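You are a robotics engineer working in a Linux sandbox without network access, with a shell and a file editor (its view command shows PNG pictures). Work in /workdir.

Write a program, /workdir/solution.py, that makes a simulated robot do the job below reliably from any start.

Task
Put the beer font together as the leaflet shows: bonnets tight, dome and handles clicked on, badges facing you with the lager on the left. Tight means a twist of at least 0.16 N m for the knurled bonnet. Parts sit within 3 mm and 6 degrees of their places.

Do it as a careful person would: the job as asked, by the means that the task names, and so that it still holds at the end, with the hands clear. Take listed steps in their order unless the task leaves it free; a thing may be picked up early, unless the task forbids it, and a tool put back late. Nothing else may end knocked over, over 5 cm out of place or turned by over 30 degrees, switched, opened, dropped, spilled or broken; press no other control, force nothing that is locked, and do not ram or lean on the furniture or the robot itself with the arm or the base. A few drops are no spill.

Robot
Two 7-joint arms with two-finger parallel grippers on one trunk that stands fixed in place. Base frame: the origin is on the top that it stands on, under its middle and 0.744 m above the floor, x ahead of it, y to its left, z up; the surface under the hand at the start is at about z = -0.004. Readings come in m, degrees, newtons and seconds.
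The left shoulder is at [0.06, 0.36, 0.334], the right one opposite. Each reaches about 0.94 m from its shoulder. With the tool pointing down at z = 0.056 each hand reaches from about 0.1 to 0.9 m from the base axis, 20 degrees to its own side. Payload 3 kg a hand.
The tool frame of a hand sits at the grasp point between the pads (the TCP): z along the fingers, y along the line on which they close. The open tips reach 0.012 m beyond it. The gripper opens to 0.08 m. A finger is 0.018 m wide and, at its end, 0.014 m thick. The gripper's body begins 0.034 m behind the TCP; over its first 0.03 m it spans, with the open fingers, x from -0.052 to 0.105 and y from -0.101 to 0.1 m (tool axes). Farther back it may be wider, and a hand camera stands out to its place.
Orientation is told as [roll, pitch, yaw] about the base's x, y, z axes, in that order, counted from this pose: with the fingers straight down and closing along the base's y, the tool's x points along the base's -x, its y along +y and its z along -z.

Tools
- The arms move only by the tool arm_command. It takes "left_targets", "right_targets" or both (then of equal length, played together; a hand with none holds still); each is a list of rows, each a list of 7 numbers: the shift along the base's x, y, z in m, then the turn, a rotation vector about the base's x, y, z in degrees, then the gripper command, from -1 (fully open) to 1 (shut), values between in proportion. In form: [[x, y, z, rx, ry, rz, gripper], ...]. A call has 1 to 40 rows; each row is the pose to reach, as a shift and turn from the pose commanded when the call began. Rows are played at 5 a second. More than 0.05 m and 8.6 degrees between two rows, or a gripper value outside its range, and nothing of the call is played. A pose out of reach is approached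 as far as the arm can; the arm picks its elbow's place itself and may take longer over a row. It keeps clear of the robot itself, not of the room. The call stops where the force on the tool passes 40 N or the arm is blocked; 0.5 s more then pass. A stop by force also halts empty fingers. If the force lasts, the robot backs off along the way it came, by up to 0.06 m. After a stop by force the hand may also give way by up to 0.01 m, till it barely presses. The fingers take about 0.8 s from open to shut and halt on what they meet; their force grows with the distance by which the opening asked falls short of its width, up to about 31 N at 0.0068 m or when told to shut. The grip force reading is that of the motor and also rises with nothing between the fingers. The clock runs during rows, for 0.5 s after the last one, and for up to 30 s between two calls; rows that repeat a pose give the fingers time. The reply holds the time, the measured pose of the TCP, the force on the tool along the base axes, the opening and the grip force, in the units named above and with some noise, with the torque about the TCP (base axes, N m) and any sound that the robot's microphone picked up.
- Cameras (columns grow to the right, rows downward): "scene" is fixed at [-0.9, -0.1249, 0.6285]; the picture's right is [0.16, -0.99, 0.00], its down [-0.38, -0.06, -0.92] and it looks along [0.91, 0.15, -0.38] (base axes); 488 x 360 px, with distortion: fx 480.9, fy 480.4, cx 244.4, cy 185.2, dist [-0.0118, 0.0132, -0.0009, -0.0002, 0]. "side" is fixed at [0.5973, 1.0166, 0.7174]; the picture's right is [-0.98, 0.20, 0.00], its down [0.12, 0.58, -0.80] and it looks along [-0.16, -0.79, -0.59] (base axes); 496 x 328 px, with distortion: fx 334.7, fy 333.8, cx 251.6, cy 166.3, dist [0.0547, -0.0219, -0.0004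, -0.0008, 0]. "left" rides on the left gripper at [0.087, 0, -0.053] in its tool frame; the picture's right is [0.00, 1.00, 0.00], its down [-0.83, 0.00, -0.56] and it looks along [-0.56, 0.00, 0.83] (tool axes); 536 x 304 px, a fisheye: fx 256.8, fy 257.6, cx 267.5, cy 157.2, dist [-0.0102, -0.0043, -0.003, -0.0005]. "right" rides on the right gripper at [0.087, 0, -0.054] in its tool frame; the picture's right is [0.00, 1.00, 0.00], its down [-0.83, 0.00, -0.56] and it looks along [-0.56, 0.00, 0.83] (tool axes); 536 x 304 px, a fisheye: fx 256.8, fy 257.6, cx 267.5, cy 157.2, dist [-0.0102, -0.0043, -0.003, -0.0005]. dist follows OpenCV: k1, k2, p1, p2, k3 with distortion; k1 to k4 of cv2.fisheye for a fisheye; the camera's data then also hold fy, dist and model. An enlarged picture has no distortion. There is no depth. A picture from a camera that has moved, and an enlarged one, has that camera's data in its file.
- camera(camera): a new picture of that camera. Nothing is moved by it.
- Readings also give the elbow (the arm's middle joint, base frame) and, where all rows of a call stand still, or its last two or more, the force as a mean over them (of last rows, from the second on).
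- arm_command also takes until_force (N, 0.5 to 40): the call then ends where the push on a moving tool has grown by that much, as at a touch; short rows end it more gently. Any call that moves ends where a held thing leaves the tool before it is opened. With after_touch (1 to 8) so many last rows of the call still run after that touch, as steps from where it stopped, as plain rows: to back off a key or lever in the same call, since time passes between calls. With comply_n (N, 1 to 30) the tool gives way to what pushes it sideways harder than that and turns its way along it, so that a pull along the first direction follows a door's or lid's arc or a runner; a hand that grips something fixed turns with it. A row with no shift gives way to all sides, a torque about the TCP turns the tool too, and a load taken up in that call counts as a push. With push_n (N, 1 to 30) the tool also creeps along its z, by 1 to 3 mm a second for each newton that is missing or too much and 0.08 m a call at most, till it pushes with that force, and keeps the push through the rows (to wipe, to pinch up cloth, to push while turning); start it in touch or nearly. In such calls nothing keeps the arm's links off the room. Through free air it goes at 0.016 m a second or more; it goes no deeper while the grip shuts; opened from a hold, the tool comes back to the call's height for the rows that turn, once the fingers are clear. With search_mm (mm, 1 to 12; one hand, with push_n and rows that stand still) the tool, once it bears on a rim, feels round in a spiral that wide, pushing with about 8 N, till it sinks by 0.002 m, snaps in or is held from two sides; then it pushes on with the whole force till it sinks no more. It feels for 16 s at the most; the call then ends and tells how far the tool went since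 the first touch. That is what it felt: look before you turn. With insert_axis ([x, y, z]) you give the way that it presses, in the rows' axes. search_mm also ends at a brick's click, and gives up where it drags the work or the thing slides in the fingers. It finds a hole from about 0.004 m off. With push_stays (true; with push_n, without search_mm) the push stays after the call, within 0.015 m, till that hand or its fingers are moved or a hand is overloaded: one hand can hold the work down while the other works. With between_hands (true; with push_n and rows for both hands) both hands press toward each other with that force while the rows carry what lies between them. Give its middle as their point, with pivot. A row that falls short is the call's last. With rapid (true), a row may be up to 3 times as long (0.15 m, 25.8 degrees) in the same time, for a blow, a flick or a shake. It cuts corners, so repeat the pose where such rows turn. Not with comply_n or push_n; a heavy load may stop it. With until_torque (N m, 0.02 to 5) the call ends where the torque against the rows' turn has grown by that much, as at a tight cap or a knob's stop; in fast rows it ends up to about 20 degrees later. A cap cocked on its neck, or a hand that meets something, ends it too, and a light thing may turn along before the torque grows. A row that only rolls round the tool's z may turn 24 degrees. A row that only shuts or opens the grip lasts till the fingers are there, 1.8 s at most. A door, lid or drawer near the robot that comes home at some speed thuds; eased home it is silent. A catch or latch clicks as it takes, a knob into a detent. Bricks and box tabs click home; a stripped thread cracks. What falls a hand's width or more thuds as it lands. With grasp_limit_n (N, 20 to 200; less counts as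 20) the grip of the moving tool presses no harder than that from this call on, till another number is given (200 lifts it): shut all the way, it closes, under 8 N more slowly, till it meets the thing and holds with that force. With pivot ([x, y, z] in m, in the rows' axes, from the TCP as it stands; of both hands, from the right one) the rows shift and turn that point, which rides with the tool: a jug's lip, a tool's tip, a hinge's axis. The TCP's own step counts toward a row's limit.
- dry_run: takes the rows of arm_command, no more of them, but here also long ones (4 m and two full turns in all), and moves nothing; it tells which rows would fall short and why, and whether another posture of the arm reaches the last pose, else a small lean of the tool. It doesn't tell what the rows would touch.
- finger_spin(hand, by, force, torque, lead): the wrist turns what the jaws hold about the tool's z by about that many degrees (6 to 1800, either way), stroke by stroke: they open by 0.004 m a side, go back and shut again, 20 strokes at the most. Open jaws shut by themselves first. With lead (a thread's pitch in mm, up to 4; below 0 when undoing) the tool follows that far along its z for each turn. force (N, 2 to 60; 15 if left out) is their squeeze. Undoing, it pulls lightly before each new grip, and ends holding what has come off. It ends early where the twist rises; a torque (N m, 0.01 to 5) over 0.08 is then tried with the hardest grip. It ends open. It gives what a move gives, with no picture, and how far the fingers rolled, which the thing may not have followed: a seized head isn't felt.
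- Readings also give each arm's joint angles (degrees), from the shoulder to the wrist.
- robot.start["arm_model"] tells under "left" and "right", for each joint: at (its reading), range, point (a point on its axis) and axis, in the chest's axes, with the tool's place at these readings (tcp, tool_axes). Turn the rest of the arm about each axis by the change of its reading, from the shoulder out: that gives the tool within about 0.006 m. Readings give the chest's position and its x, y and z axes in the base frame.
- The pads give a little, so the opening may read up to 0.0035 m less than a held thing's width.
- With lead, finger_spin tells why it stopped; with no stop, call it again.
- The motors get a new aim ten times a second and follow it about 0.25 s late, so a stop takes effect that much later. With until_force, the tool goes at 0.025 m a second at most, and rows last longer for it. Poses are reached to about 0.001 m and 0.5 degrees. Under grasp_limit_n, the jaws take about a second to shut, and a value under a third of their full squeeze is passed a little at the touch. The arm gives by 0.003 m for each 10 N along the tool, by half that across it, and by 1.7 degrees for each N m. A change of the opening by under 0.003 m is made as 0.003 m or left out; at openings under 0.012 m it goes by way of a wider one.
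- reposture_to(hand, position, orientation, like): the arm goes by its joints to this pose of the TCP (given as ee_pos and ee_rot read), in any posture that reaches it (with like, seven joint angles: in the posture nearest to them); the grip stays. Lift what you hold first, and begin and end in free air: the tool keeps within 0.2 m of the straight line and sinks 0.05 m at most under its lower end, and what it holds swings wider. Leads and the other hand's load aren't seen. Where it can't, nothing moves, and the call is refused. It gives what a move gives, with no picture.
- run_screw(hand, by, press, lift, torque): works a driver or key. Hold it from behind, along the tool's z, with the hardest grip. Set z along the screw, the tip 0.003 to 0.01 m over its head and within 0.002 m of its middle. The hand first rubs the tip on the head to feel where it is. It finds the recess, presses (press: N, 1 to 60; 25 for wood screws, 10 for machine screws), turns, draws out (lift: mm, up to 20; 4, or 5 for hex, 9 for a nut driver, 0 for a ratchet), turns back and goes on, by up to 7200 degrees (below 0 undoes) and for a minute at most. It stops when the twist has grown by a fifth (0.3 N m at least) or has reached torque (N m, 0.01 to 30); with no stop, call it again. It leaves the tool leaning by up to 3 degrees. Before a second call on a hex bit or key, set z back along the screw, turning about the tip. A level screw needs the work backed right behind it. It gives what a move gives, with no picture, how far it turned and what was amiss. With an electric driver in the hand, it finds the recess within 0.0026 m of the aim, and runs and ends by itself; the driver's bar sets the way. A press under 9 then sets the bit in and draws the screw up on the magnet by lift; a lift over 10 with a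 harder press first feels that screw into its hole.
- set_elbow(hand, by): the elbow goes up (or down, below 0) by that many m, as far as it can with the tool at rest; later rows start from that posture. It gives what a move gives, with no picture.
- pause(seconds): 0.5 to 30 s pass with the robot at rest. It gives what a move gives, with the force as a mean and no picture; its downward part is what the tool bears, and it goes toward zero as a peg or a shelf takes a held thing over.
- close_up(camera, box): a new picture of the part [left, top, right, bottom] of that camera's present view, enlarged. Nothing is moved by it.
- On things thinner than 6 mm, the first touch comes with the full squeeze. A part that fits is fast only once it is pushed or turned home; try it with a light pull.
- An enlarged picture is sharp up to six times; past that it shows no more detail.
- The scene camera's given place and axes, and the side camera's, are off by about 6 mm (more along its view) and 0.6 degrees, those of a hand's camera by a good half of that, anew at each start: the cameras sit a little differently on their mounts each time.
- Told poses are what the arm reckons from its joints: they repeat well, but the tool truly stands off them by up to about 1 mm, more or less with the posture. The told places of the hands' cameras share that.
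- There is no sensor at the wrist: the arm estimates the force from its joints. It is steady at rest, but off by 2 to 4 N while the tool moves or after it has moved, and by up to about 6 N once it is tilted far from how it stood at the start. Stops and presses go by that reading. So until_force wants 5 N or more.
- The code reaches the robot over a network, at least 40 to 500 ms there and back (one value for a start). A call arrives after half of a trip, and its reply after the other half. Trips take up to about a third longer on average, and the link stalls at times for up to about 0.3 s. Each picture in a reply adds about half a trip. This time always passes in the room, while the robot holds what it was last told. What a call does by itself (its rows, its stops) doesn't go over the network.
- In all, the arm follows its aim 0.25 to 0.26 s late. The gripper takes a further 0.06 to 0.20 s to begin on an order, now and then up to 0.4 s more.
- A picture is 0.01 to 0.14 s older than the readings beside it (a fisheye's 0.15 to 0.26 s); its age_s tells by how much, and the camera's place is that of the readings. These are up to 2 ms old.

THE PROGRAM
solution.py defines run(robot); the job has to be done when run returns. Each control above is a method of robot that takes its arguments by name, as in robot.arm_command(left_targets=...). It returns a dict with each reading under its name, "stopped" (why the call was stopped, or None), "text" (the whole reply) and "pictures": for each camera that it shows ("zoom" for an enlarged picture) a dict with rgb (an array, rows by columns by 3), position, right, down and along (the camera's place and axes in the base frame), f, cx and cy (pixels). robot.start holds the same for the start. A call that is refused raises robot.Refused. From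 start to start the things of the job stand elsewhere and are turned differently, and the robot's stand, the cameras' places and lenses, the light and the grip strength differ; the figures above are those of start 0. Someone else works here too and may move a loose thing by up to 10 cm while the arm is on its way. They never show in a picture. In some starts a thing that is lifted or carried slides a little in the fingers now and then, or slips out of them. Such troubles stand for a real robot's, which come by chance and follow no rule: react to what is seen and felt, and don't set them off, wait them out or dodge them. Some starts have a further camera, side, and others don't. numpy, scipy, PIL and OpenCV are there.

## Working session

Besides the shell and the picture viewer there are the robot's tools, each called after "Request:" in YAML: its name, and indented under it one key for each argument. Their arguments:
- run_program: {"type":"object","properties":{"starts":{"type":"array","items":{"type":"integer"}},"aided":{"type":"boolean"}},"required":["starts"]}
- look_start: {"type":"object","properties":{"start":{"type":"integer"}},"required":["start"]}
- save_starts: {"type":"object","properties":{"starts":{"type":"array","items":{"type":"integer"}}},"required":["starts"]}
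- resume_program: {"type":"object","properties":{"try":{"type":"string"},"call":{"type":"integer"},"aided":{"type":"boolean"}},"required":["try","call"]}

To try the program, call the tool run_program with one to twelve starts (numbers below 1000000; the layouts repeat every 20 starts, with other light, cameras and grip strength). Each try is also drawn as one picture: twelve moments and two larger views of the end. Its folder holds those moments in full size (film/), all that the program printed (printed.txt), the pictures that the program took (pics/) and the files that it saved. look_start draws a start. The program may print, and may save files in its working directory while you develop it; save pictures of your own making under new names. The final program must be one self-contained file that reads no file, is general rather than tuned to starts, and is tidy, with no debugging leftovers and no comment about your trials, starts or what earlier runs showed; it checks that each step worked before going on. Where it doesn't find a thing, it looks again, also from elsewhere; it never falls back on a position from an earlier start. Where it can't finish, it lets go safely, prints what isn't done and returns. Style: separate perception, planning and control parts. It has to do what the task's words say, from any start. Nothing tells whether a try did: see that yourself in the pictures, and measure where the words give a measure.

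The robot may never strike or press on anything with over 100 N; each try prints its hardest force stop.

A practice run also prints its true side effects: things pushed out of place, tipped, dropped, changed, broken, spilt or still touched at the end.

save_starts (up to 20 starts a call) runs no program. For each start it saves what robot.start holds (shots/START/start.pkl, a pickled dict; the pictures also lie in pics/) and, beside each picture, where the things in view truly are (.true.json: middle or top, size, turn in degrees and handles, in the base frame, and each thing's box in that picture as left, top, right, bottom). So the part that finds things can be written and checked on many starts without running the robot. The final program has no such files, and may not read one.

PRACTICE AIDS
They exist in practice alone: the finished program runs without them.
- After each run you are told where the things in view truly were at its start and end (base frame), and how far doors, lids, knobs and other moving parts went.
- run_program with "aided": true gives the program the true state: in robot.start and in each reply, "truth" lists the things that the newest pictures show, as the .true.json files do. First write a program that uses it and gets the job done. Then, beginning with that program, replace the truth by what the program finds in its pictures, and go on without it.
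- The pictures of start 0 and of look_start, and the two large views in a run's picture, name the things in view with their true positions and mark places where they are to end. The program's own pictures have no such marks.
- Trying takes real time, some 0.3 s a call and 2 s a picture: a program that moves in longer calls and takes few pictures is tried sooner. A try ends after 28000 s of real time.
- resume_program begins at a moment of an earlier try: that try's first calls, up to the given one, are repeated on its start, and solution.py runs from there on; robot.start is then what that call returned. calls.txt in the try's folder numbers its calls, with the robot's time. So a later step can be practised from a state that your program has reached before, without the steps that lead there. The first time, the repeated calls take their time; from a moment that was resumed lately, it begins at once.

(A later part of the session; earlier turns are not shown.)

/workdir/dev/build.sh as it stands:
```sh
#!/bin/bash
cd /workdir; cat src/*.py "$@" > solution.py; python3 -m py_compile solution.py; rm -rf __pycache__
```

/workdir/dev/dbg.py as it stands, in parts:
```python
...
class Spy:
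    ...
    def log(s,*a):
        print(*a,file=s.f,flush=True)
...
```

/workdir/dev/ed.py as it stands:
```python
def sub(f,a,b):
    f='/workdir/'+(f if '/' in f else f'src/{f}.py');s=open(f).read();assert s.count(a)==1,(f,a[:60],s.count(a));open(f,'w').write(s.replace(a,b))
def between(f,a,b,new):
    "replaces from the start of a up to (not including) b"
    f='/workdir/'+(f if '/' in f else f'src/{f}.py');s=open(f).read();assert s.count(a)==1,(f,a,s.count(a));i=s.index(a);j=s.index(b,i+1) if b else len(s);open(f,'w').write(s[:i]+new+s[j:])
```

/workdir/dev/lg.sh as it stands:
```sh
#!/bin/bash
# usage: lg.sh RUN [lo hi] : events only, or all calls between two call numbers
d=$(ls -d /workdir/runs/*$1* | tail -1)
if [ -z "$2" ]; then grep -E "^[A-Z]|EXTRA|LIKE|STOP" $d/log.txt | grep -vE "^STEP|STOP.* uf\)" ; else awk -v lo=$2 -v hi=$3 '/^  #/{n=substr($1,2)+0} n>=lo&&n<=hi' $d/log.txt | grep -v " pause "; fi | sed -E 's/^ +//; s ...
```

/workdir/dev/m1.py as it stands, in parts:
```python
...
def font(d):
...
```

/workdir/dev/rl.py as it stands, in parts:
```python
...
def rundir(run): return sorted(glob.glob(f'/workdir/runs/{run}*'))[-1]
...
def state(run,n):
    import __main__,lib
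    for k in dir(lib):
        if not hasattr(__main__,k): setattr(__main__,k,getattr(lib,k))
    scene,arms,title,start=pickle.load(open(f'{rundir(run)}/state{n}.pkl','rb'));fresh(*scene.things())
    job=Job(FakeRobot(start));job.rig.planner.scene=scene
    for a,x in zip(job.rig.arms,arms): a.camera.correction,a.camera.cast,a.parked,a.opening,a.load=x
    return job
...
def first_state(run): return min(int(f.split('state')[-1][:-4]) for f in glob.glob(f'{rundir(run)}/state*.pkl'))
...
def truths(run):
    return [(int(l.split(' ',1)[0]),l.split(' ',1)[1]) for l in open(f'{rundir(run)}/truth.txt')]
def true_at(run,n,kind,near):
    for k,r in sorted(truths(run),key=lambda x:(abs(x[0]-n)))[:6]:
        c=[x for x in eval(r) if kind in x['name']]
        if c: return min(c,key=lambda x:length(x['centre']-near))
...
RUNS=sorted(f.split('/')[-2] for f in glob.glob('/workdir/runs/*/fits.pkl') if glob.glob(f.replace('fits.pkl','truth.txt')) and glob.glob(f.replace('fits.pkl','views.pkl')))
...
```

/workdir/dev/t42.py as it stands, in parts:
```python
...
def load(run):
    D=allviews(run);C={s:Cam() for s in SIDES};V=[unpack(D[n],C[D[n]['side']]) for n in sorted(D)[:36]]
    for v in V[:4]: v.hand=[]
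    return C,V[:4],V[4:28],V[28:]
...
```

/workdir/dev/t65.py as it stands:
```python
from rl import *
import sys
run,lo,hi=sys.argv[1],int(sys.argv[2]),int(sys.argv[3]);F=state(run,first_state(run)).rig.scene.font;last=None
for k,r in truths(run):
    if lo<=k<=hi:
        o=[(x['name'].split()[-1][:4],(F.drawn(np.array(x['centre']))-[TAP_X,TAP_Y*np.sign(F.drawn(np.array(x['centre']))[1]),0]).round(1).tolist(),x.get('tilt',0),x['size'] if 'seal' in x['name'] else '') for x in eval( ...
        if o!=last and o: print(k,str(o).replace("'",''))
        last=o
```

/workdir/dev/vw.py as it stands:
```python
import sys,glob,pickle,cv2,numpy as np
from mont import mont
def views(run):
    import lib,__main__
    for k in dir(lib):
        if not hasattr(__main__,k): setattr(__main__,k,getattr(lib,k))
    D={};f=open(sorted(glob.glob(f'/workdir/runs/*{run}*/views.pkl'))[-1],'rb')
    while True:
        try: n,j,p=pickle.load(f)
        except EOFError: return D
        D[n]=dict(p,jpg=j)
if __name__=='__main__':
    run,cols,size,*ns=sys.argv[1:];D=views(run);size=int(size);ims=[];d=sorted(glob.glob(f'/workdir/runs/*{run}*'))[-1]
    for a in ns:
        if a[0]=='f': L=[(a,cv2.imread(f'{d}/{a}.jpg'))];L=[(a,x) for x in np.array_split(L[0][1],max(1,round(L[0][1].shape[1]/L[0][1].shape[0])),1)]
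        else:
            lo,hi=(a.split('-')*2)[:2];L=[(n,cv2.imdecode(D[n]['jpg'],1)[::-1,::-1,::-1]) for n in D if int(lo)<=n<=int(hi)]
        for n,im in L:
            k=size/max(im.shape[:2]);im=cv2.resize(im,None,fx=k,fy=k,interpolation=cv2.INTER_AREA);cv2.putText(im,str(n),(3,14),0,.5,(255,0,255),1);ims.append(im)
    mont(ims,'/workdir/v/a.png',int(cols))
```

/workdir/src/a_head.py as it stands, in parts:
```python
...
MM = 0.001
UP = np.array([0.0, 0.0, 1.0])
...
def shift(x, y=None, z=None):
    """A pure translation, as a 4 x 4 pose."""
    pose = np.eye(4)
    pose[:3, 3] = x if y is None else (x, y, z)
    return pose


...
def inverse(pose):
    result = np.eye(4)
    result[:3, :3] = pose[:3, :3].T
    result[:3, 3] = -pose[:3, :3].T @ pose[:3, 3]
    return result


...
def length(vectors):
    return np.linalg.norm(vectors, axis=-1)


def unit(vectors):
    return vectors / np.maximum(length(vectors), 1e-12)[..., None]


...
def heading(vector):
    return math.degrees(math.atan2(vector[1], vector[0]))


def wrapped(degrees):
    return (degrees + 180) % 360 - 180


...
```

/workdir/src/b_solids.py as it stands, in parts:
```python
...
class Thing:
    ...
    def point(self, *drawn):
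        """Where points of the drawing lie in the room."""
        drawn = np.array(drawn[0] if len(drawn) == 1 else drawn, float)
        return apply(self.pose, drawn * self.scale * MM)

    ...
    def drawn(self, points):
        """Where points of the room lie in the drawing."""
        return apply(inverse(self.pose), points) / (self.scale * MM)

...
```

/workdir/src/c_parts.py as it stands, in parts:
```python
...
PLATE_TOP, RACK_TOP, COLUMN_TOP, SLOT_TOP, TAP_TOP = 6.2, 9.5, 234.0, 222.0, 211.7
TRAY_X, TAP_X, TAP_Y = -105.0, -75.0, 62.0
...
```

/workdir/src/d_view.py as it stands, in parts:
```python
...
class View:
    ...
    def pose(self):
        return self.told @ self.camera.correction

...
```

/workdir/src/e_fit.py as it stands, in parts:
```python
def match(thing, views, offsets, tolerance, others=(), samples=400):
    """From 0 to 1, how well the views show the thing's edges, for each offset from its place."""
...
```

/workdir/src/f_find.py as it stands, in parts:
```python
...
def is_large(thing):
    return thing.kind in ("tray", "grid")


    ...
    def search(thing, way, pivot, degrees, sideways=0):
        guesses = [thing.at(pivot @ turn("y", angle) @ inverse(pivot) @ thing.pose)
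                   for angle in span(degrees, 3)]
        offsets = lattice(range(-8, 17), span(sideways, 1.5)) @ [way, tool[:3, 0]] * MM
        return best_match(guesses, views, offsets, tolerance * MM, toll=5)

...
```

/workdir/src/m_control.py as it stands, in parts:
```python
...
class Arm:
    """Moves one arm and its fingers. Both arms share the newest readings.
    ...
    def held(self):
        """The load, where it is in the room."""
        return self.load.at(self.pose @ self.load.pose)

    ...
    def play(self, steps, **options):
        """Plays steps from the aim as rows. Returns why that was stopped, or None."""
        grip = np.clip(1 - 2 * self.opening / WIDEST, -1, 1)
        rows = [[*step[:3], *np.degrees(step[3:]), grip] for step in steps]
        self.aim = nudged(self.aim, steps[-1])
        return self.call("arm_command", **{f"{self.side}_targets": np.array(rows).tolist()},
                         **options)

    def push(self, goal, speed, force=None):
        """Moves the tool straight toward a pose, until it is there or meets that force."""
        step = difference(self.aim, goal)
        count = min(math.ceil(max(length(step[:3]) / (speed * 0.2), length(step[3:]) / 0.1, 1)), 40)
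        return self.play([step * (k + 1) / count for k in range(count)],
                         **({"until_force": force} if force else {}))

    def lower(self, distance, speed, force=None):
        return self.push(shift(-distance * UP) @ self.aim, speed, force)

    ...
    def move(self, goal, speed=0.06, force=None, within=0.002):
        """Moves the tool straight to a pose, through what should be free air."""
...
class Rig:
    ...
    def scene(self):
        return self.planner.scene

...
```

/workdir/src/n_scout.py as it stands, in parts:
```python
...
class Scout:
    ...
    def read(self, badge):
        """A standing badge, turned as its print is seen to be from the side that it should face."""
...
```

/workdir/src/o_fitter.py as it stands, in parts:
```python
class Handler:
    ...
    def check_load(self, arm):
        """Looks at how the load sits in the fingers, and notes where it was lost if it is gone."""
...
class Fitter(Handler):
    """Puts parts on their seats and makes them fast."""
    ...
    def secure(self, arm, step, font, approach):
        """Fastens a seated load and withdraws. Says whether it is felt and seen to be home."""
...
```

View /workdir/v/a.png

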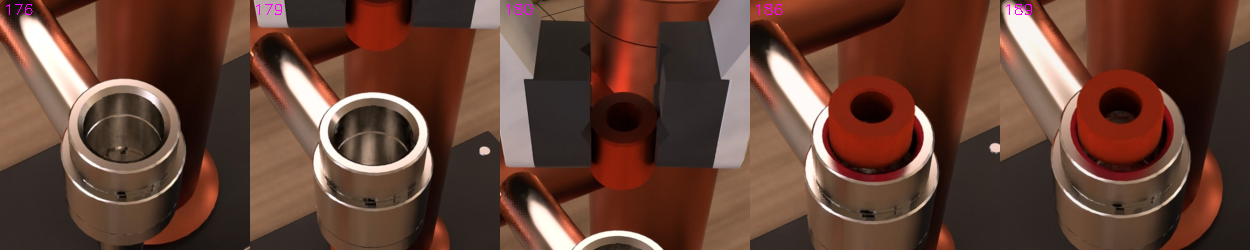

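```bash
cd /workdir/dev && cat > t66.py <<'E'
import glob,re,sys
for f in sorted(glob.glob('/workdir/runs/0*/log.txt')):
    run=f.split('/')[-2]
    if run<sys.argv[1]: continue
    L=open(f).read().split('\n');step=None;out={}
    for i,l in enumerate(L):
        if l.startswith('STEP'): step=l.split(' ',2)[2]
        if not step: continue
        side=step.split()[0]
        if l.startswith('ENTER') and 'seal' in step:
            m=re.search(r'F \[.*, (\S+)\] w (\S+)',L[i-1]);out.setdefault(side,[]).append(f"Fz{m[1]} w{m[2]}")
        if l.startswith('SEEN') and 'seal' in step:
            m=re.search(r'true-belief \[(.*)\] tilt (\d+)',l)
            if m: out[side].append(f"dz{m[1].split()[-1]} t{m[2]} |")
        if 'piston' in step and l.startswith('  #'):
            m=re.search(r'x\[(\S+), (\S+), (\S+)\] (until_force|push_n)=(\d+).*?, (\S+)\] F',l)
            if m and float(m[6])>180 and abs(float(m[1]))+abs(float(m[2]))<.01 and float(re.search(r' w (\S+)',l)[1])<14 and side in out: out[side].append(f"{'s' if m[4][0]=='p' else ''}{m[5]}:{float(m[6]):.0f}"+('!'+re.search(r'limit at (\d+)',l)[1] if 'limit at' in l else ''))
    for s,o in out.items(): print(run[:3],run[9:],s[0],' '.join(o[:10]))
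E
python3 t66.py 035
```

```text
035 25 l Fz1.7 w10.9 dz-22.5 t0 | 29:223 29:216
035 25 r Fz4.1 w10.9 dz-0.3 t3 | 29:216 29:216
035 28 l Fz3.9 w9.4 dz1.1 t2 | 29:225 29:220!40
035 28 r Fz1.8 w10.1 dz-0.3 t13 | 29:241 s10:230 29:227 29:225 29:226 29:240 s10:232 29:232
035 29 l Fz6.5 w9.5 dz1.2 t2 | 29:233 s10:232 29:230 29:229 29:226 29:222 29:218
035 29 r Fz3.2 w9.7 dz0.4 t2 | 29:203 29:203
035 31 l Fz-1.7 w9.7 dz1.8 t179 | 29:233 29:230
035 31 r Fz2.2 w10.3 dz0.8 t2 |
037 60 l Fz2.2 w11.5 dz-22.4 t0 | 29:236 29:236
037 60 r Fz6.1 w11.1 dz0.8 t2 | 29:258 s10:252 29:235 29:235
037 64 l Fz5.6 w10.0 dz2.8 t1 | 29:213 29:211
037 64 r Fz4.2 w10.0 dz-20.7 t0 | 29:216 29:213
037 65 l Fz0.6 w11.1 dz-22.3 t0 | 29:230 29:216
037 65 r Fz2.1 w10.7 dz0.5 t1 | 29:232 s10:225 29:216 29:216
037 66 l Fz2.2 w11.8 dz-23.8 t0 | 29:249 29:247
037 66 r Fz0.8 w11.5 dz-24. t0 | 29:247 29:248
037 68 l Fz4.0 w9.6 dz-0.8 t1 | 29:237 s10:229 29:219!44 29:216
037 68 r Fz3.5 w9.3 dz0.8 t2 | 29:218 29:216
037 69 l Fz5.2 w9.2 dz1.1 t2 | 29:233 s10:232 29:217 29:218
037 69 r Fz0.7 w9.6 dz-1.6 t18 | dz1.3 t18 | 29:244 s10:231 29:219 29:216
038 70 l Fz3.7 w12.2 dz-23.1 t0 | 29:250 29:250
038 70 r Fz7.0 w12.2 dz-23.5 t0 | 29:242 29:239
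038 71 l Fz3.3 w11.0 dz-21.7 t0 | 29:227 29:215
038 71 r Fz1.5 w11.0 dz-21.7 t0 | 29:227 29:215!41
038 72 l Fz2.3 w11.9 dz1.2 t1 | 29:268 s10:267 29:253 29:251
038 72 r Fz3.2 w12.4 dz1.6 t1 | 29:251 29:251
038 73 l Fz6.6 w10.7 dz-1.1 t27 | 29:226 29:224!71
038 73 r Fz3.1 w10.7 dz-0.7 t1 | 29:226 29:226!40
038 74 l Fz1.4 w9.5 dz-3.6 t22 | dz-0.7 t22 | 29:225 29:226!40
038 74 r Fz1.7 w9.4 dz-3.2 t21 | dz-2.2 t21 | 29:240 s10:237 29:225!44 29:224
038 75 l Fz5.0 w10.1 dz-0.6 t2 | 29:234 s10:233 29:215 29:216
038 75 r Fz1.0 w10.1 dz0.8 t9 | 29:220 29:215!60
040 76 l Fz1.5 w9.9 dz-20.3 t0 | 12:224
040 76 r Fz0.5 w9.5 dz-0.6 t3 | dz1.2 t3 | 12:250 s10:240 12:224
040 77 l Fz1.5 w12.6 dz-23.9 t0 | 12:259
040 77 r Fz2.0 w12.2 dz-24.3 t0 | 12:260
040 81 l Fz1.4 w11.3 dz-2.7 t20 | 12:269 s10:258 12:258 20:244 20:241
040 81 r Fz5.8 w11.3 dz1.2 t2 | 12:258 s10:252 12:240
041 78 l Fz-0.6 w11.0 dz-22.2 t0 | 12:229
041 78 r Fz2.7 w10.5 dz0.9 t0 | 12:232
041 79 l Fz5.5 w11.3 dz0.3 t1 | 12:264 s10:258 12:258 20:258 12:258 s10:254 12:253 20:252
041 79 r Fz-1.7 w10.9 dz-22.9 t0 | 12:223 20:221
041 80 l Fz1.2 w10.8 dz-22.3 t0 | 12:239
041 80 r Fz6.3 w10.8 dz0.6 t3 | 12:255 s10:248 12:242 20:238
041 82 l Fz0.7 w12.2 dz-24.6 t0 | 12:253 20:251
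041 82 r Fz1.2 w12.2 dz-24.9 t0 | 12:245 20:243
041 83 l Fz4.6 w12.3 dz1. t3 | 12:270 s10:262 12:249
041 83 r Fz4.5 w12.3 dz0. t2 | 12:269 s10:261 12:251
041 84 l Fz3.0 w9.2 dz-21.3 t0 | 12:213
041 84 r Fz1.4 w9.2 dz-20.5 t0 | 12:219
041 85 l Fz1.9 w11.8 dz-22.4 t0 | 12:234
041 85 r Fz2.5 w11.4 dz-22.2 t0 | 12:219
041 86 l Fz6.5 w11.8 dz-1. t1 | 12:280 s10:274 12:272 20:272 12:271 s10:265 12:264 20:264
041 86 r Fz5.9 w12.0 dz-0.8 t2 | 12:269 s10:263 12:262 20:259 20:258
```

```bash
cd /workdir/dev && cat > t67.py <<'E'
from rl import *
import re,sys
rows=[]
for run in RUNS:
    if run<'026': continue
    L=open(rundir(run)+'/log.txt').read().split('\n')
    try: F=state(run,first_state(run)).rig.scene.font
    except Exception as e: continue
    for i,l in enumerate(L):
        if l.startswith('ENTER') and 'seal' in l:
            n=int(re.match(r'  #(\d+)',L[i-1])[1]);fz=float(re.search(r'F \[.*?, (\S+)\] w',L[i-1])[1])
            seat=F.point(TAP_X,TAP_Y*(1 if 'left' in l else -1),TAP_TOP)
            a=true_at(run,n,'seal',seat);b=true_at(run,n+7,'seal',seat)
            rows.append((run,(a['yaw']-heading(F.pose[:3,0]))%360,F.drawn(np.array(a['centre']))-F.drawn(seat),a.get('tilt',0),F.drawn(np.array(b['centre']))[2]-TAP_TOP,b.get('tilt',0),wrapped(b['yaw']-a['yaw']),fz,F.scale))
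pickle.dump(rows,open('t67.pkl','wb'))
R=[r for r in rows if r[3]<10 and r[5]<6 and length(r[2][:2])<3]
y=np.array([r[1] for r in R]);st=np.array([r[4]>-10 for r in R]);print(len(R),st.sum())
for n in range(2,50):
    z=np.exp(1j*np.radians(y*n));d=abs(z[st].mean()-z[~st].mean())
    if d>.4: print(n,round(d,2),np.degrees(np.angle(z[~st].mean()))/n)
for r in sorted(R,key=lambda r:r[4])[::2]: print(r[0][4:],round(r[1]),r[2].round(1),r[3],round(r[4],1),r[5],r[6],r[7],round(r[8],2))
E
python3 t67.py
```

```text
64 31
8 0.42 0.4552646671955223
30 0.41 2.2526906954440267
36 0.44 1.3737429278445208
40 0.51 4.080372448345275
start19 213 [ 0.7 -0.6  0.2] 2 -22.2 0 18.0 0.7 1.03
start23 2 [0.6 0.9 0.4] 3 -22.1 0 5.0 -1.7 1.07
start22 76 [-0.4  0.6  1.7] 3 -21.6 0 0.0 3.2 1.07
start66 110 [ 0.  -0.9  2.7] 2 -20.9 0 -7.0 0.8 1.06
start17 220 [-0.1  0.2  1.3] 3 -20.9 0 -10.0 1.0 1.08
start82 66 [ 0.  -0.3  0.6] 1 -20.8 0 3.0 1.2 1.07
start71 184 [-0.9  0.2  2.8] 2 -20.7 0 2.0 3.3 0.98
start84 62 [0.2 0.9 3.9] 3 -20.7 0 -5.0 3.0 0.93
start60 50 [0.5 0.6 2.2] 2 -20.7 0 -10.0 2.2 1.01
start79 255 [-0.4 -0.9  2.9] 2 -20.5 0 -7.0 -1.7 1.03
start85 223 [ 0.2 -0.3  1.6] 1 -20.4 0 -6.0 2.5 1.0
start77 216 [0.2 1.  1.9] 1 -20.3 0 22.0 2.0 1.08
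start23 39 [0.4 0.6 3.1] 1 -20.3 0 -7.0 -0.9 1.07
start76 280 [-0.3  0.1  2.2] 2 -20.2 0 6.0 1.5 0.94
start70 49 [-0.7 -0.   4.6] 4 -20.1 0 -18.0 7.0 1.05
start24 219 [ 0.3 -0.5  1.4] 1 -20.0 0 4.0 1.8 0.93
start64 133 [0.9 0.1 2.9] 2 -19.6 0 -1.0 4.2 0.93
start18 129 [-0.1 -0.1  2.5] 1 2.5 1 0.0 4.1 0.99
start86 109 [ 0.1 -0.6  3. ] 2 3.0 2 0.0 5.9 1.06
start25 139 [ 0.6 -1.1  3.1] 3 3.1 3 1.0 4.1 1.0
start81 322 [-0.3 -0.2  3.4] 2 3.4 2 0.0 5.8 1.02
start17 71 [-0.4  0.5  3.4] 4 3.4 3 0.0 1.5 1.08
start65 217 [-0.4  0.2  3.7] 1 3.7 1 0.0 2.1 1.0
start83 27 [-1.  -0.2  4. ] 2 4.0 2 0.0 4.5 1.07
start28 146 [-1.   0.8  5.1] 2 4.0 2 0.0 3.9 0.93
start21 115 [ 1.3 -0.8  4.2] 2 4.2 1 0.0 1.7 1.02
start75 37 [ 0.5 -1.   4.2] 2 4.2 2 1.0 5.0 0.94
start72 164 [-0.4  0.9  4.2] 1 4.2 1 0.0 3.2 1.08
start76 41 [-0.   1.   4.3] 3 4.3 3 0.0 0.5 0.94
start79 216 [0.7 0.1 4.8] 1 4.8 1 0.0 5.5 1.03
start29 167 [-0.  -0.6  4.9] 2 4.9 2 0.0 3.2 0.94
start64 42 [ 0.5 -0.3  5.1] 1 5.1 1 0.0 5.6 0.93
```

```bash
cd /workdir/dev && python3 - <<'E'
from ed import *
between('o_fitter','''        forces = (self.BUMP, self.BUMP, self.STRONG)''','''    def secure(self''','''        if (self.press_in if step.kind == "piston" else self.feel_in)(arm, step, font, seated):
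            return True
        arm.move(shift(0.02 * UP) @ hover, 0.03)
        return False

    def feel_in(self, arm, step, font, seated):
        """Lowers the load lightly, and feels round for the way if it bears on a rim."""
        for again in (False, True):
            if again:
                arm.play(np.zeros((3, 6)), push_n=8 if is_large(arm.load) else 10, search_mm=4,
                         insert_axis=[0, 0, -1])
            arm.lower(arm.aim[2, 3] - seated[2, 3] + 0.012, 0.011, self.TOUCH)
            if font.drawn(arm.held.origin)[2] < step.snag + again:
                return True
        return False

    def press_in(self, arm, step, font, seated):
        """Presses a piston in, and a tight seal ahead of it. On the rim, it tries a little aside."""
        across = unit(np.cross(seated[:3, 1], UP))
        for x, y in ((0, 0), (1, 0), (-1, 0), (0, 1), (0, -1), (2, 0), (-2, 0)):
            if x or y:
                above = 0.0014 * (x * across + y * seated[:3, 1]) + 0.021 * font.scale * UP
                arm.push(shift(above) @ seated, 0.02)
            for force in (self.BUMP, self.FIRM, self.FIRM):
                arm.lower(arm.aim[2, 3] - seated[2, 3] + 0.012, 0.008, force)
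                height = font.drawn(arm.held.origin)[2]
                if height < step.snag:
                    return True
            if height < TAP_TOP - 4:
                return True
        return False

''')
E
cat > /tmp/exp.py <<'E'
SKIP=('drip tray','drip grid','left bonnet')
STOP_AT='right bonnet'
_e0=Fitter.enter
def _enter(self,arm,step,font,seat):
    if step.kind!='seal': return _e0(self,arm,step,font,seat)
    self.check_load(arm)
    seated = seat @ inverse(arm.load.pose)
    hover = shift(((step.mouth - step.seat[2]) * font.scale + 4) * MM * UP) @ seated
    arm.move(hover, force=self.BUMP)
    if 'right' in step.title: seated=shift(0,0,.004)@seated
    arm.push(seated, 0.01, self.TOUCH)
    return True
Fitter.enter=_enter
_s0=Arm.set_opening
def _so(self,opening,**o):
    if o.get('grasp_limit_n')==20 and 'left' in self.robot.step:
        import sys
        opening=sys._getframe(1).f_locals['hold'].width-.0022
    return _s0(self,opening,**o)
Arm.set_opening=_so
E
cd ..; dev/build.sh /tmp/exp.py dev/dbg.py
```

```text
(no output)
```

Request:
run_program:
  starts: [79,86,83,75,69,68]
  aided: true

```text
start 79: the program ran to its end; ended at 336 s after 210 calls; force stops 0; side effects: none; picture: runs/042_start79/film.png
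truly, at the start (base frame, m): steel drip tray middle [0.299, 0.411, 0.003], turned 179.0 degrees; black drip grid middle [0.157, -0.124, 0.001], turned -23.0 degrees; red seat seal middle [0.487, -0.097, -0.005], turned -14.0 degrees; white piston middle [0.434, -0.309, 0.027], turned 143.0 degrees; yellow lager badge middle [0.35, -0.151, 0.031], turned -95.0 degrees; red seat seal middle [0.516, 0.023, -0.005], turned 36.0 degrees; white piston middle [0.519, -0.04, 0.017], turned -84.0 degrees; green cider badge middle [0.341, -0.253, 0.031], turned -95.0 degrees; knurled bonnet middle [0.283, 0.221, -0.001], turned -10.0 degrees; black tap handle middle [0.477, -0.162, 0.008], turned 67.0 degrees; knurled bonnet middle [0.446, 0.268, -0.001], turned -16.0 degrees; black tap handle middle [0.504, -0.291, 0.003], turned 137.0 degrees; copper dome cap middle [0.358, 0.292, 0.005], turned 118.0 degrees; font leaflet middle [0.654, 0.387, 0.118], turned -98.0 degrees; pillar candle middle [0.945, -0.183, 0.155], turned 85.0 degrees; pillar candle middle [0.956, -0.053, 0.162], turned 85.0 degrees
truly, at the end (base frame, m): steel drip tray middle [0.299, 0.411, 0.003], turned 179.0 degrees; black drip grid middle [0.157, -0.124, 0.001], turned -23.0 degrees; red seat seal middle [0.354, 0.132, 0.187], turned -150.0 degrees; white piston middle [0.354, 0.132, 0.217], turned 175.0 degrees; yellow lager badge middle [0.35, -0.151, 0.031], turned -95.0 degrees; red seat seal middle [0.343, 0.005, 0.187], turned -114.0 degrees; white piston middle [0.343, 0.005, 0.217], turned 131.0 degrees; green cider badge middle [0.341, -0.253, 0.031], turned -95.0 degrees; knurled bonnet middle [0.283, 0.221, -0.001], turned -10.0 degrees; black tap handle middle [0.477, -0.162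, 0.008], turned 67.0 degrees; knurled bonnet middle [0.446, 0.268, -0.001], turned -16.0 degrees; black tap handle middle [0.504, -0.291, 0.003], turned 137.0 degrees; copper dome cap middle [0.358, 0.292, 0.005], turned 118.0 degrees
left seal: done
left piston: done
right seal: done
right piston: done

start 86: the program ran to its end; ended at 322 s after 200 calls; force stops 0; side effects: none; picture: runs/042_start86/film.png
truly, at the start (base frame, m): steel drip tray middle [0.405, 0.386, 0.009], turned 101.0 degrees; black drip grid middle [-0.071, 0.127, 0.007], turned -151.0 degrees; red seat seal middle [0.196, 0.314, 0.001], turned -131.0 degrees; white piston middle [0.165, 0.119, 0.029], turned -141.0 degrees; yellow lager badge middle [0.133, -0.005, 0.038], turned -142.0 degrees; red seat seal middle [0.61, 0.204, 0.001], turned 152.0 degrees; white piston middle [0.159, 0.061, 0.023], turned 151.0 degrees; green cider badge middle [0.05, -0.07, 0.038], turned -142.0 degrees; knurled bonnet middle [0.501, 0.009, 0.004], turned -70.0 degrees; black tap handle middle [0.272, -0.112, 0.008], turned 179.0 degrees; knurled bonnet middle [0.486, 0.239, 0.004], turned -68.0 degrees; black tap handle middle [0.182, -0.198, 0.008], turned 119.0 degrees; copper dome cap middle [0.632, 0.294, 0.011], turned 83.0 degrees; font leaflet middle [0.767, 0.142, 0.123], turned -143.0 degrees
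truly, at the end (base frame, m): steel drip tray middle [0.405, 0.386, 0.009], turned 101.0 degrees; black drip grid middle [-0.071, 0.127, 0.007], turned -151.0 degrees; red seat seal middle [0.24, 0.103, 0.198], turned 74.0 degrees; white piston middle [0.344, 0.185, 0.23], turned 131.0 degrees; yellow lager badge middle [0.133, -0.005, 0.038], turned -142.0 degrees; red seat seal middle [0.344, 0.185, 0.198], turned 136.0 degrees; white piston middle [0.241, 0.104, 0.23], turned -111.0 degrees; green cider badge middle [0.05, -0.07, 0.038], turned -142.0 degrees; knurled bonnet middle [0.501, 0.009, 0.004], turned -70.0 degrees; black tap handle middle [0.272, -0.112, 0.008], turned 179.0 degrees; knurled bonnet middle [0.486, 0.239, 0.004], turned -68.0 degrees; black tap handle middle [0.182, -0.198, 0.008], turned 119.0 degrees; copper dome cap middle [0.632, 0.294, 0.011], turned 83.0 degrees
left seal: done
left piston: done
right seal: done
right piston: done

start 83: the program ran to its end; ended at 374 s after 229 calls; force stops 0; side effects: none; picture: runs/042_start83/film.png
truly, at the start (base frame, m): steel drip tray middle [0.407, 0.444, 0.007], turned -85.0 degrees; black drip grid middle [0.208, -0.219, 0.004], turned 64.0 degrees; red seat seal middle [0.513, 0.38, -0.001], turned -108.0 degrees; white piston middle [0.542, -0.129, 0.02], turned -25.0 degrees; yellow lager badge middle [0.347, -0.077, 0.035], turned -94.0 degrees; red seat seal middle [0.169, 0.443, -0.001], turned -108.0 degrees; white piston middle [0.474, -0.277, 0.02], turned 170.0 degrees; green cider badge middle [0.339, -0.183, 0.035], turned -94.0 degrees; knurled bonnet middle [0.56, 0.106, 0.002], turned 68.0 degrees; black tap handle middle [0.497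, -0.031, 0.006], turned -48.0 degrees; knurled bonnet middle [0.407, 0.289, 0.002], turned 44.0 degrees; black tap handle middle [0.469, -0.14, 0.012], turned -63.0 degrees; copper dome cap middle [0.298, 0.295, 0.009], turned -71.0 degrees; font leaflet middle [0.654, 0.486, 0.126], turned -94.0 degrees
truly, at the end (base frame, m): steel drip tray middle [0.407, 0.444, 0.007], turned -85.0 degrees; black drip grid middle [0.208, -0.219, 0.004], turned 64.0 degrees; red seat seal middle [0.35, 0.207, 0.197], turned 178.0 degrees; white piston middle [0.349, 0.207, 0.229], turned -138.0 degrees; yellow lager badge middle [0.347, -0.077, 0.035], turned -94.0 degrees; red seat seal middle [0.339, 0.075, 0.197], turned 62.0 degrees; white piston middle [0.339, 0.075, 0.229], turned -137.0 degrees; green cider badge middle [0.339, -0.183, 0.035], turned -94.0 degrees; knurled bonnet middle [0.56, 0.106, 0.002], turned 68.0 degrees; black tap handle middle [0.497, -0.031, 0.006], turned -48.0 degrees; knurled bonnet middle [0.407, 0.289, 0.002], turned 44.0 degrees; black tap handle middle [0.469, -0.14, 0.012], turned -63.0 degrees; copper dome cap middle [0.298, 0.295, 0.009], turned -71.0 degrees
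left seal: done
left piston: done
right seal: done
right piston: done

start 75: the program ran to its end; ended at 294 s after 197 calls; force stops 0; side effects: none; picture: runs/042_start75/film.png
truly, at the start (base frame, m): steel drip tray middle [0.159, 0.022, 0.004], turned -116.0 degrees; black drip grid middle [0.203, -0.218, 0.002], turned 83.0 degrees; red seat seal middle [0.144, -0.11, -0.003], turned -164.0 degrees; white piston middle [0.373, -0.153, 0.016], turned 80.0 degrees; yellow lager badge middle [0.375, -0.246, 0.03], turned -86.0 degrees; red seat seal middle [0.113, 0.163, -0.003], turned -171.0 degrees; white piston middle [0.595, -0.221, 0.016], turned -1.0 degrees; green cider badge middle [0.381, -0.34, 0.03], turned -86.0 degrees; knurled bonnet middle [0.582, 0.069, 0.0], turned 1.0 degrees; black tap handle middle [0.531, -0.13, 0.004], turned -39.0 degrees; knurled bonnet middle [0.323, 0.27, 0.0], turned 59.0 degrees; black tap handle middle [0.545, -0.272, 0.004], turned -23.0 degrees; copper dome cap middle [0.229, 0.263, 0.006], turned 5.0 degrees; font leaflet middle [0.599, 0.317, 0.117], turned -89.0 degrees
truly, at the end (base frame, m): steel drip tray middle [0.159, 0.022, 0.004], turned -116.0 degrees; black drip grid middle [0.203, -0.218, 0.002], turned 83.0 degrees; white piston middle [0.344, -0.083, 0.2], turned 153.0 degrees; yellow lager badge middle [0.375, -0.246, 0.03], turned -86.0 degrees; white piston middle [0.337, 0.034, 0.199], turned 53.0 degrees; green cider badge middle [0.381, -0.34, 0.03], turned -86.0 degrees; knurled bonnet middle [0.582, 0.069, 0.0], turned 1.0 degrees; black tap handle middle [0.531, -0.13, 0.004], turned -39.0 degrees; knurled bonnet middle [0.323, 0.27, 0.0], turned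 59.0 degrees; black tap handle middle [0.545, -0.272, 0.004], turned -23.0 degrees; copper dome cap middle [0.229, 0.263, 0.006], turned 5.0 degrees
left seal: done
left piston: done
right seal: done
right piston: done

start 69: the program ran to its end; ended at 292 s after 199 calls; force stops 0; side effects: none; picture: runs/042_start69/film.png
truly, at the start (base frame, m): steel drip tray middle [0.086, 0.193, 0.006], turned -3.0 degrees; black drip grid middle [0.111, -0.199, 0.004], turned 139.0 degrees; red seat seal middle [0.148, -0.035, -0.001], turned 24.0 degrees; white piston middle [0.517, -0.125, 0.018], turned 33.0 degrees; yellow lager badge middle [0.356, -0.247, 0.031], turned -86.0 degrees; red seat seal middle [0.179, 0.02, -0.001], turned 49.0 degrees; white piston middle [0.329, -0.527, 0.018], turned -123.0 degrees; green cider badge middle [0.363, -0.341, 0.031], turned -86.0 degrees; knurled bonnet middle [0.521, 0.076, 0.002], turned 95.0 degrees; black tap handle middle [0.494, -0.197, 0.006], turned -81.0 degrees; knurled bonnet middle [0.397, 0.176, 0.002], turned -92.0 degrees; black tap handle middle [0.423, -0.261, 0.038], turned -86.0 degrees; copper dome cap middle [0.295, 0.166, 0.008], turned -128.0 degrees
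truly, at the end (base frame, m): steel drip tray middle [0.086, 0.193, 0.006], turned -3.0 degrees; black drip grid middle [0.111, -0.199, 0.004], turned 139.0 degrees; white piston middle [0.315, 0.033, 0.201], turned -8.0 degrees; yellow lager badge middle [0.356, -0.247, 0.031], turned -86.0 degrees; white piston middle [0.324, -0.084, 0.201], turned -55.0 degrees; green cider badge middle [0.363, -0.341, 0.031], turned -86.0 degrees; knurled bonnet middle [0.521, 0.076, 0.002], turned 95.0 degrees; black tap handle middle [0.494, -0.197, 0.006], turned -81.0 degrees; knurled bonnet middle [0.397, 0.176, 0.002], turned -92.0 degrees; black tap handle middle [0.423, -0.261, 0.038], turned -86.0 degrees; copper dome cap middle [0.295, 0.166, 0.008], turned -128.0 degrees
left seal: done
left piston: done
right seal: done
right piston: done

start 68: the program ran to its end; ended at 326 s after 206 calls; force stops 0; side effects: none; picture: runs/042_start68/film.png
truly, at the start (base frame, m): steel drip tray middle [0.143, 0.115, 0.009], turned -13.0 degrees; black drip grid middle [0.214, -0.406, 0.007], turned -164.0 degrees; red seat seal middle [0.244, -0.087, 0.002], turned -150.0 degrees; white piston middle [0.527, -0.195, 0.021], turned 54.0 degrees; yellow lager badge middle [0.395, -0.289, 0.034], turned -84.0 degrees; red seat seal middle [0.116, -0.065, 0.002], turned -79.0 degrees; white piston middle [0.584, -0.353, 0.021], turned 52.0 degrees; green cider badge middle [0.405, -0.382, 0.034], turned -84.0 degrees; knurled bonnet middle [0.282, 0.113, 0.005], turned 166.0 degrees; black tap handle middle [0.507, -0.145, 0.008], turned 105.0 degrees; knurled bonnet middle [0.426, 0.201, 0.005], turned -112.0 degrees; black tap handle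 middle [0.54, -0.246, 0.008], turned 22.0 degrees; copper dome cap middle [0.316, 0.273, 0.011], turned 99.0 degrees; font leaflet middle [0.591, 0.333, 0.125], turned -84.0 degrees
truly, at the end (base frame, m): steel drip tray middle [0.143, 0.115, 0.009], turned -13.0 degrees; black drip grid middle [0.214, -0.406, 0.007], turned -164.0 degrees; red seat seal middle [0.344, -0.011, 0.181], turned -176.0 degrees; white piston middle [0.357, -0.127, 0.203], turned 0.0 degrees; yellow lager badge middle [0.395, -0.289, 0.034], turned -84.0 degrees; red seat seal middle [0.356, -0.126, 0.176], turned 32.0 degrees; white piston middle [0.345, -0.009, 0.209], turned -159.0 degrees; green cider badge middle [0.405, -0.382, 0.034], turned -84.0 degrees; knurled bonnet middle [0.282, 0.113, 0.005], turned 166.0 degrees; black tap handle middle [0.507, -0.145, 0.008], turned 105.0 degrees; knurled bonnet middle [0.426, 0.201, 0.005], turned -112.0 degrees; black tap handle middle [0.54, -0.246, 0.008], turned 22.0 degrees; copper dome cap middle [0.316, 0.273, 0.011], turned 99.0 degrees
left seal: done
left piston: done
right seal: done
right piston: done
```

```bash
cd /workdir/dev && python3 t66.py 042; r=042_start68; a=$(grep "^STEP.*left piston" ../runs/$r/log.txt | sed -E 's/STEP @([0-9]+).*/\1/'); W=140 ./lg.sh $r $((a+22)) $((a+40)) | grep -v repos; python3 t65.py $r $((a-10)) $((a+40)) seal piston | sed 's/, \[0.01[^]]*\]//'; grep -h "grasp_limit_n=20 " ../runs/042*/log.txt | sed -E 's/.* w /w /; s/M .*//'| tr '\n' ' '
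```

```text
042 68 l Fz5.7 w13.0 dz-0.4 t2 | 12:246 29:233 29:227 20:227
042 68 r Fz0.8 w9.3 dz-21. t0 | 12:222
042 69 l Fz4.2 w12.2 dz0.9 t0 | 12:244 29:218
042 69 r Fz1.6 w10.0 dz2.7 t3 | 12:240 29:222
042 75 l Fz0.5 w12.9 dz-20.9 t0 | 12:218
042 75 r Fz1.5 w10.1 dz-21.4 t0 | 12:219
042 79 l Fz5.1 w13.7 dz0.1 t1 | 12:263 29:254 29:236
042 79 r Fz-0.6 w10.5 dz-30.2 t0 | dz-22.6 t0 | 12:238
042 83 l Fz3.4 w14.9 dz-24. t0 | 12:250
042 83 r Fz1.3 w12.5 dz1.6 t3 | 12:272 29:249
042 86 l Fz-0.1 w14.0 dz0.1 t2 | 12:281 29:259 20:254
042 86 r Fz-0.6 w12.0 dz-24.3 t0 | 12:251
FIT8 font_near font [-0.23 0.5 -0.97] [-0.01 -0.02 0.01] s1.000 g0.15>0.48 
FIT9 check_load piston [0.11 0.28 0.18] [-0.04 -0.09 -0.] s1.014 g0.26>0.40 m0.37
LOAD T[-0. -0.4 -0.5] tilt 1/0
#123 r 3x[-0.1,0.5,-24.5] uf=12 [344.3,-11.2,249.7] F [0.4,0.0,0.9] w 9.9 36.3  
#124 r 24x[0.0,0.0,-38.4] uf=12 [345.2,-10.4,245.9] F [0.3,0.3,3.1] w 10.2 35.8  STOP row 7 (right uf) 
#125 r 22x[0.0,0.0,-34.4] uf=29 [346.4,-6.9,233.2] F [-0.6,-1.1,-0.8] w 10.2 36.2  STOP row 18 (right uf) 
#126 r 14x[0.0,0.0,-21.7] uf=29 [346.5,-6.3,227.3] F [0.2,-0.7,3.5] w 10.2 36.2  STOP row 13 (right uf) 
ENTER left piston True [3.16 5.73 4.06] T[-1.1 -2.7 2.1] tilt 10/1
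#127 r 1x[0.0,0.0,0.0] [346.5,-6.3,227.3] F [0.6,-0.1,3.5] w 10.2 35.8  
#128 r 20x[0.0,0.0,-20.0] uf=20 [346.4,-6.3,227.0] F [0.4,-0.5,2.4] w 10.2 36.4  STOP row 9 (right uf) 
FASTEN left piston True
#129 r 3x[0.0,0.0,0.0] [346.4,-6.3,226.9] F [0.4,-0.6,1.3] w 26.0 0.0  
#130 r 4x[-0.1,0.3,34.9] [346.3,-6.6,261.7] F [1.0,-0.4,0.4] w 26.0 0.2  
#133 r 5x[0.0,0.0,40.0] [346.1,-6.6,302.0] F [-0.3,0.2,-0.1] w 26.0 0.0  
FIT10 seen_on_seat piston [-2.15 -0.03 1.77] [0.16 3.25 -0.02] s1.000 g0.22>0.26 m0.26
SEEN left piston (True,([0.53,0.7 ,-1.88]),'T[0.2 0.5 7.6] tilt 10/3')
STEP @135 left bonnet
STEP @135 right seal
CHOOSE @135 right seal ('left','tilt',0,0.0,0.85,0.028) 1s
#136 l 3x[0.0,0.0,0.0] [145.7,847.5,468.1] F [0.1,1.8,1.0] w 29.1 0.0  
88 [(seal, [0.7, -0.2, 248.8], 1)]
90 [(seal, [0.8, 0.9, 220.9], 1)]
91 [(seal, [0.7, -0.2, 216.6], 1)]
92 [(seal, [0.7, -0.2, 216.6], 2)]
116 [(seal, [0.7, -0.2, 216.6], 2), (pist, [-0.3, -0.1, 317.5], 1, )]
117 [(seal, [0.7, -0.2, 216.6], 2), (pist, [0.7, -0.2, 317.5], 1, )]
119 [(seal, [0.7, -0.2, 216.6], 2), (pist, [-0.5, -1.1, 275.6], 1, )]
123 [(seal, [0.7, -0.2, 216.6], 2), (pist, [-0.2, 1.0, 248.8], 1, )]
124 [(seal, [0.7, -0.2, 215.5], 4), (pist, [0.8, 0.9, 245.6], 3, )]
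125 [(seal, [-0.2, 1.0, 198.3], 7), (pist, [2.1, 2.9, 233.7], 7, )]
126 [(seal, [-0.2, 1.0, 197.2], 10), (pist, [1.1, 3.0, 227.3], 10, )]
w 13.0 3.6    w 9.3 19.1    w 12.2 3.9    w 10.4 17.7    w 12.9 5.0    w 10.1 17.6    w 14.0 4.6    w 10.5 18.7    w 14.9 4.2    w 12.9 14.9    w 12.5 15.9    w 14.0 7.9    w 12.0 16.7    
```

```bash
cd /workdir/dev && cat > t67.py <<'E'
from rl import *
import re,sys
rows=[]
for run in RUNS:
    if run<'026': continue
    L=open(rundir(run)+'/log.txt').read().split('\n')
    try: F=state(run,first_state(run)).rig.scene.font
    except Exception as e: continue
    for i,l in enumerate(L):
        if l.startswith('ENTER') and 'seal' in l:
            n=int(re.match(r'  #(\d+)',L[i-1])[1]);fz=float(re.search(r'F \[.*?, (\S+)\] w',L[i-1])[1]);R=eval(re.search(r' R (\[.*?\])',L[i-1])[1]);pos=np.array(eval(re.search(r'(\[[^\[]*\]) F',L[i-1])[1]))
            seat=F.point(TAP_X,TAP_Y*(1 if 'left' in l else -1),TAP_TOP)
            a=true_at(run,n,'seal',seat);b=true_at(run,n+7,'seal',seat);h=true_at(run,n-1,'seal',seat)
            ends=[x['centre'][:2] for k,r in truths(run)[-150::10] for x in eval(r) if length(x['centre'][:2]-seat[:2])<.003 and x['centre'][2]<seat[2] and x['centre'][2]>.1]
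            c=np.mean(ends,0) if ends else seat[:2]
            rows.append(dict(run=run,yaw=a['yaw'],font=heading(F.pose[:3,0]),tool=R[2],left='left' in l,off=(h['centre'][:2]-c)*1e3@F.pose[:2,:2],t0=a.get('tilt',0),z=F.drawn(np.array(b['centre']))[2]-TAP_TOP,t1=b.get('tilt',0),fz=fz,s=F.scale))
pickle.dump(rows,open('t67.pkl','wb'))
E
python3 t67.py; cat > t68.py <<'E'
import pickle,numpy as np
R=[r for r in pickle.load(open('t67.pkl','rb')) if r['t0']<10 and r['t1']<6 and np.hypot(*r['off'])<3]
G=lambda k:np.array([r[k] for r in R]);st=G('z')>-10;print(len(R),st.sum())
def conc(name,y,m):
    o=[(round(abs(np.exp(1j*np.radians(y[m]*n)).mean())*m.sum()**.5,1),n) for n in range(1,100)]
    print(name,m.sum(),[(float(a),b) for a,b in sorted(o)[::-1][:3]])
conc('seal-tool',G('yaw')-G('tool'),st|~st)
for nm,m in (('stuck',st),('fell',~st),('stuckL',st&G('left')),('stuckR',st&~G('left'))):
    conc('seal-font '+nm,G('yaw')-G('font'),m);conc('tool-font '+nm,G('tool')-G('font'),m)
for m in (st,~st): print(G('off')[m].mean(0),np.hypot(*G('off')[m].T).mean(),np.sort(np.hypot(*G('off')[m].T)).round(1),G('s')[m].mean(),G('t0')[m].mean())
E
python3 t68.py
```

```text
76 37
seal-tool 76 [(3.3, 10), (3.2, 28), (3.0, 20)]
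seal-font stuck 37 [(2.5, 1), (2.0, 95), (2.0, 10)]
tool-font stuck 37 [(6.0, 36), (5.9, 72), (3.0, 85)]
seal-font fell 39 [(2.6, 30), (2.5, 40), (2.2, 91)]
tool-font fell 39 [(6.2, 36), (6.1, 72), (3.1, 89)]
seal-font stuckL 18 [(2.3, 93), (2.2, 83), (2.2, 10)]
tool-font stuckL 18 [(4.2, 36), (4.1, 72), (3.8, 38)]
seal-font stuckR 19 [(2.0, 65), (2.0, 1), (1.9, 84)]
tool-font stuckR 19 [(4.3, 36), (4.2, 72), (3.4, 74)]
[ 0.11673162 -0.10781477] 0.7746300434096962 [0.  0.  0.  0.  0.  0.  0.  0.  0.  0.  0.  0.3 0.5 0.5 0.7 1.  1.  1.
 1.  1.  1.  1.  1.  1.  1.1 1.1 1.1 1.1 1.2 1.3 1.4 1.4 1.4 1.4 1.4 1.5
 2.2] 0.9941108514088113 1.7297297297297298
[0.11329842 0.21249572] 0.953164539102454 [0.  0.  0.  0.5 0.5 0.5 0.5 0.5 0.5 0.5 0.5 0.6 0.7 0.7 0.7 0.7 1.  1.
 1.  1.  1.  1.  1.  1.1 1.1 1.1 1.1 1.1 1.1 1.1 1.4 1.4 1.4 1.5 1.5 1.8
 1.9 2.  2.1] 1.0171539912794882 1.7692307692307692
```

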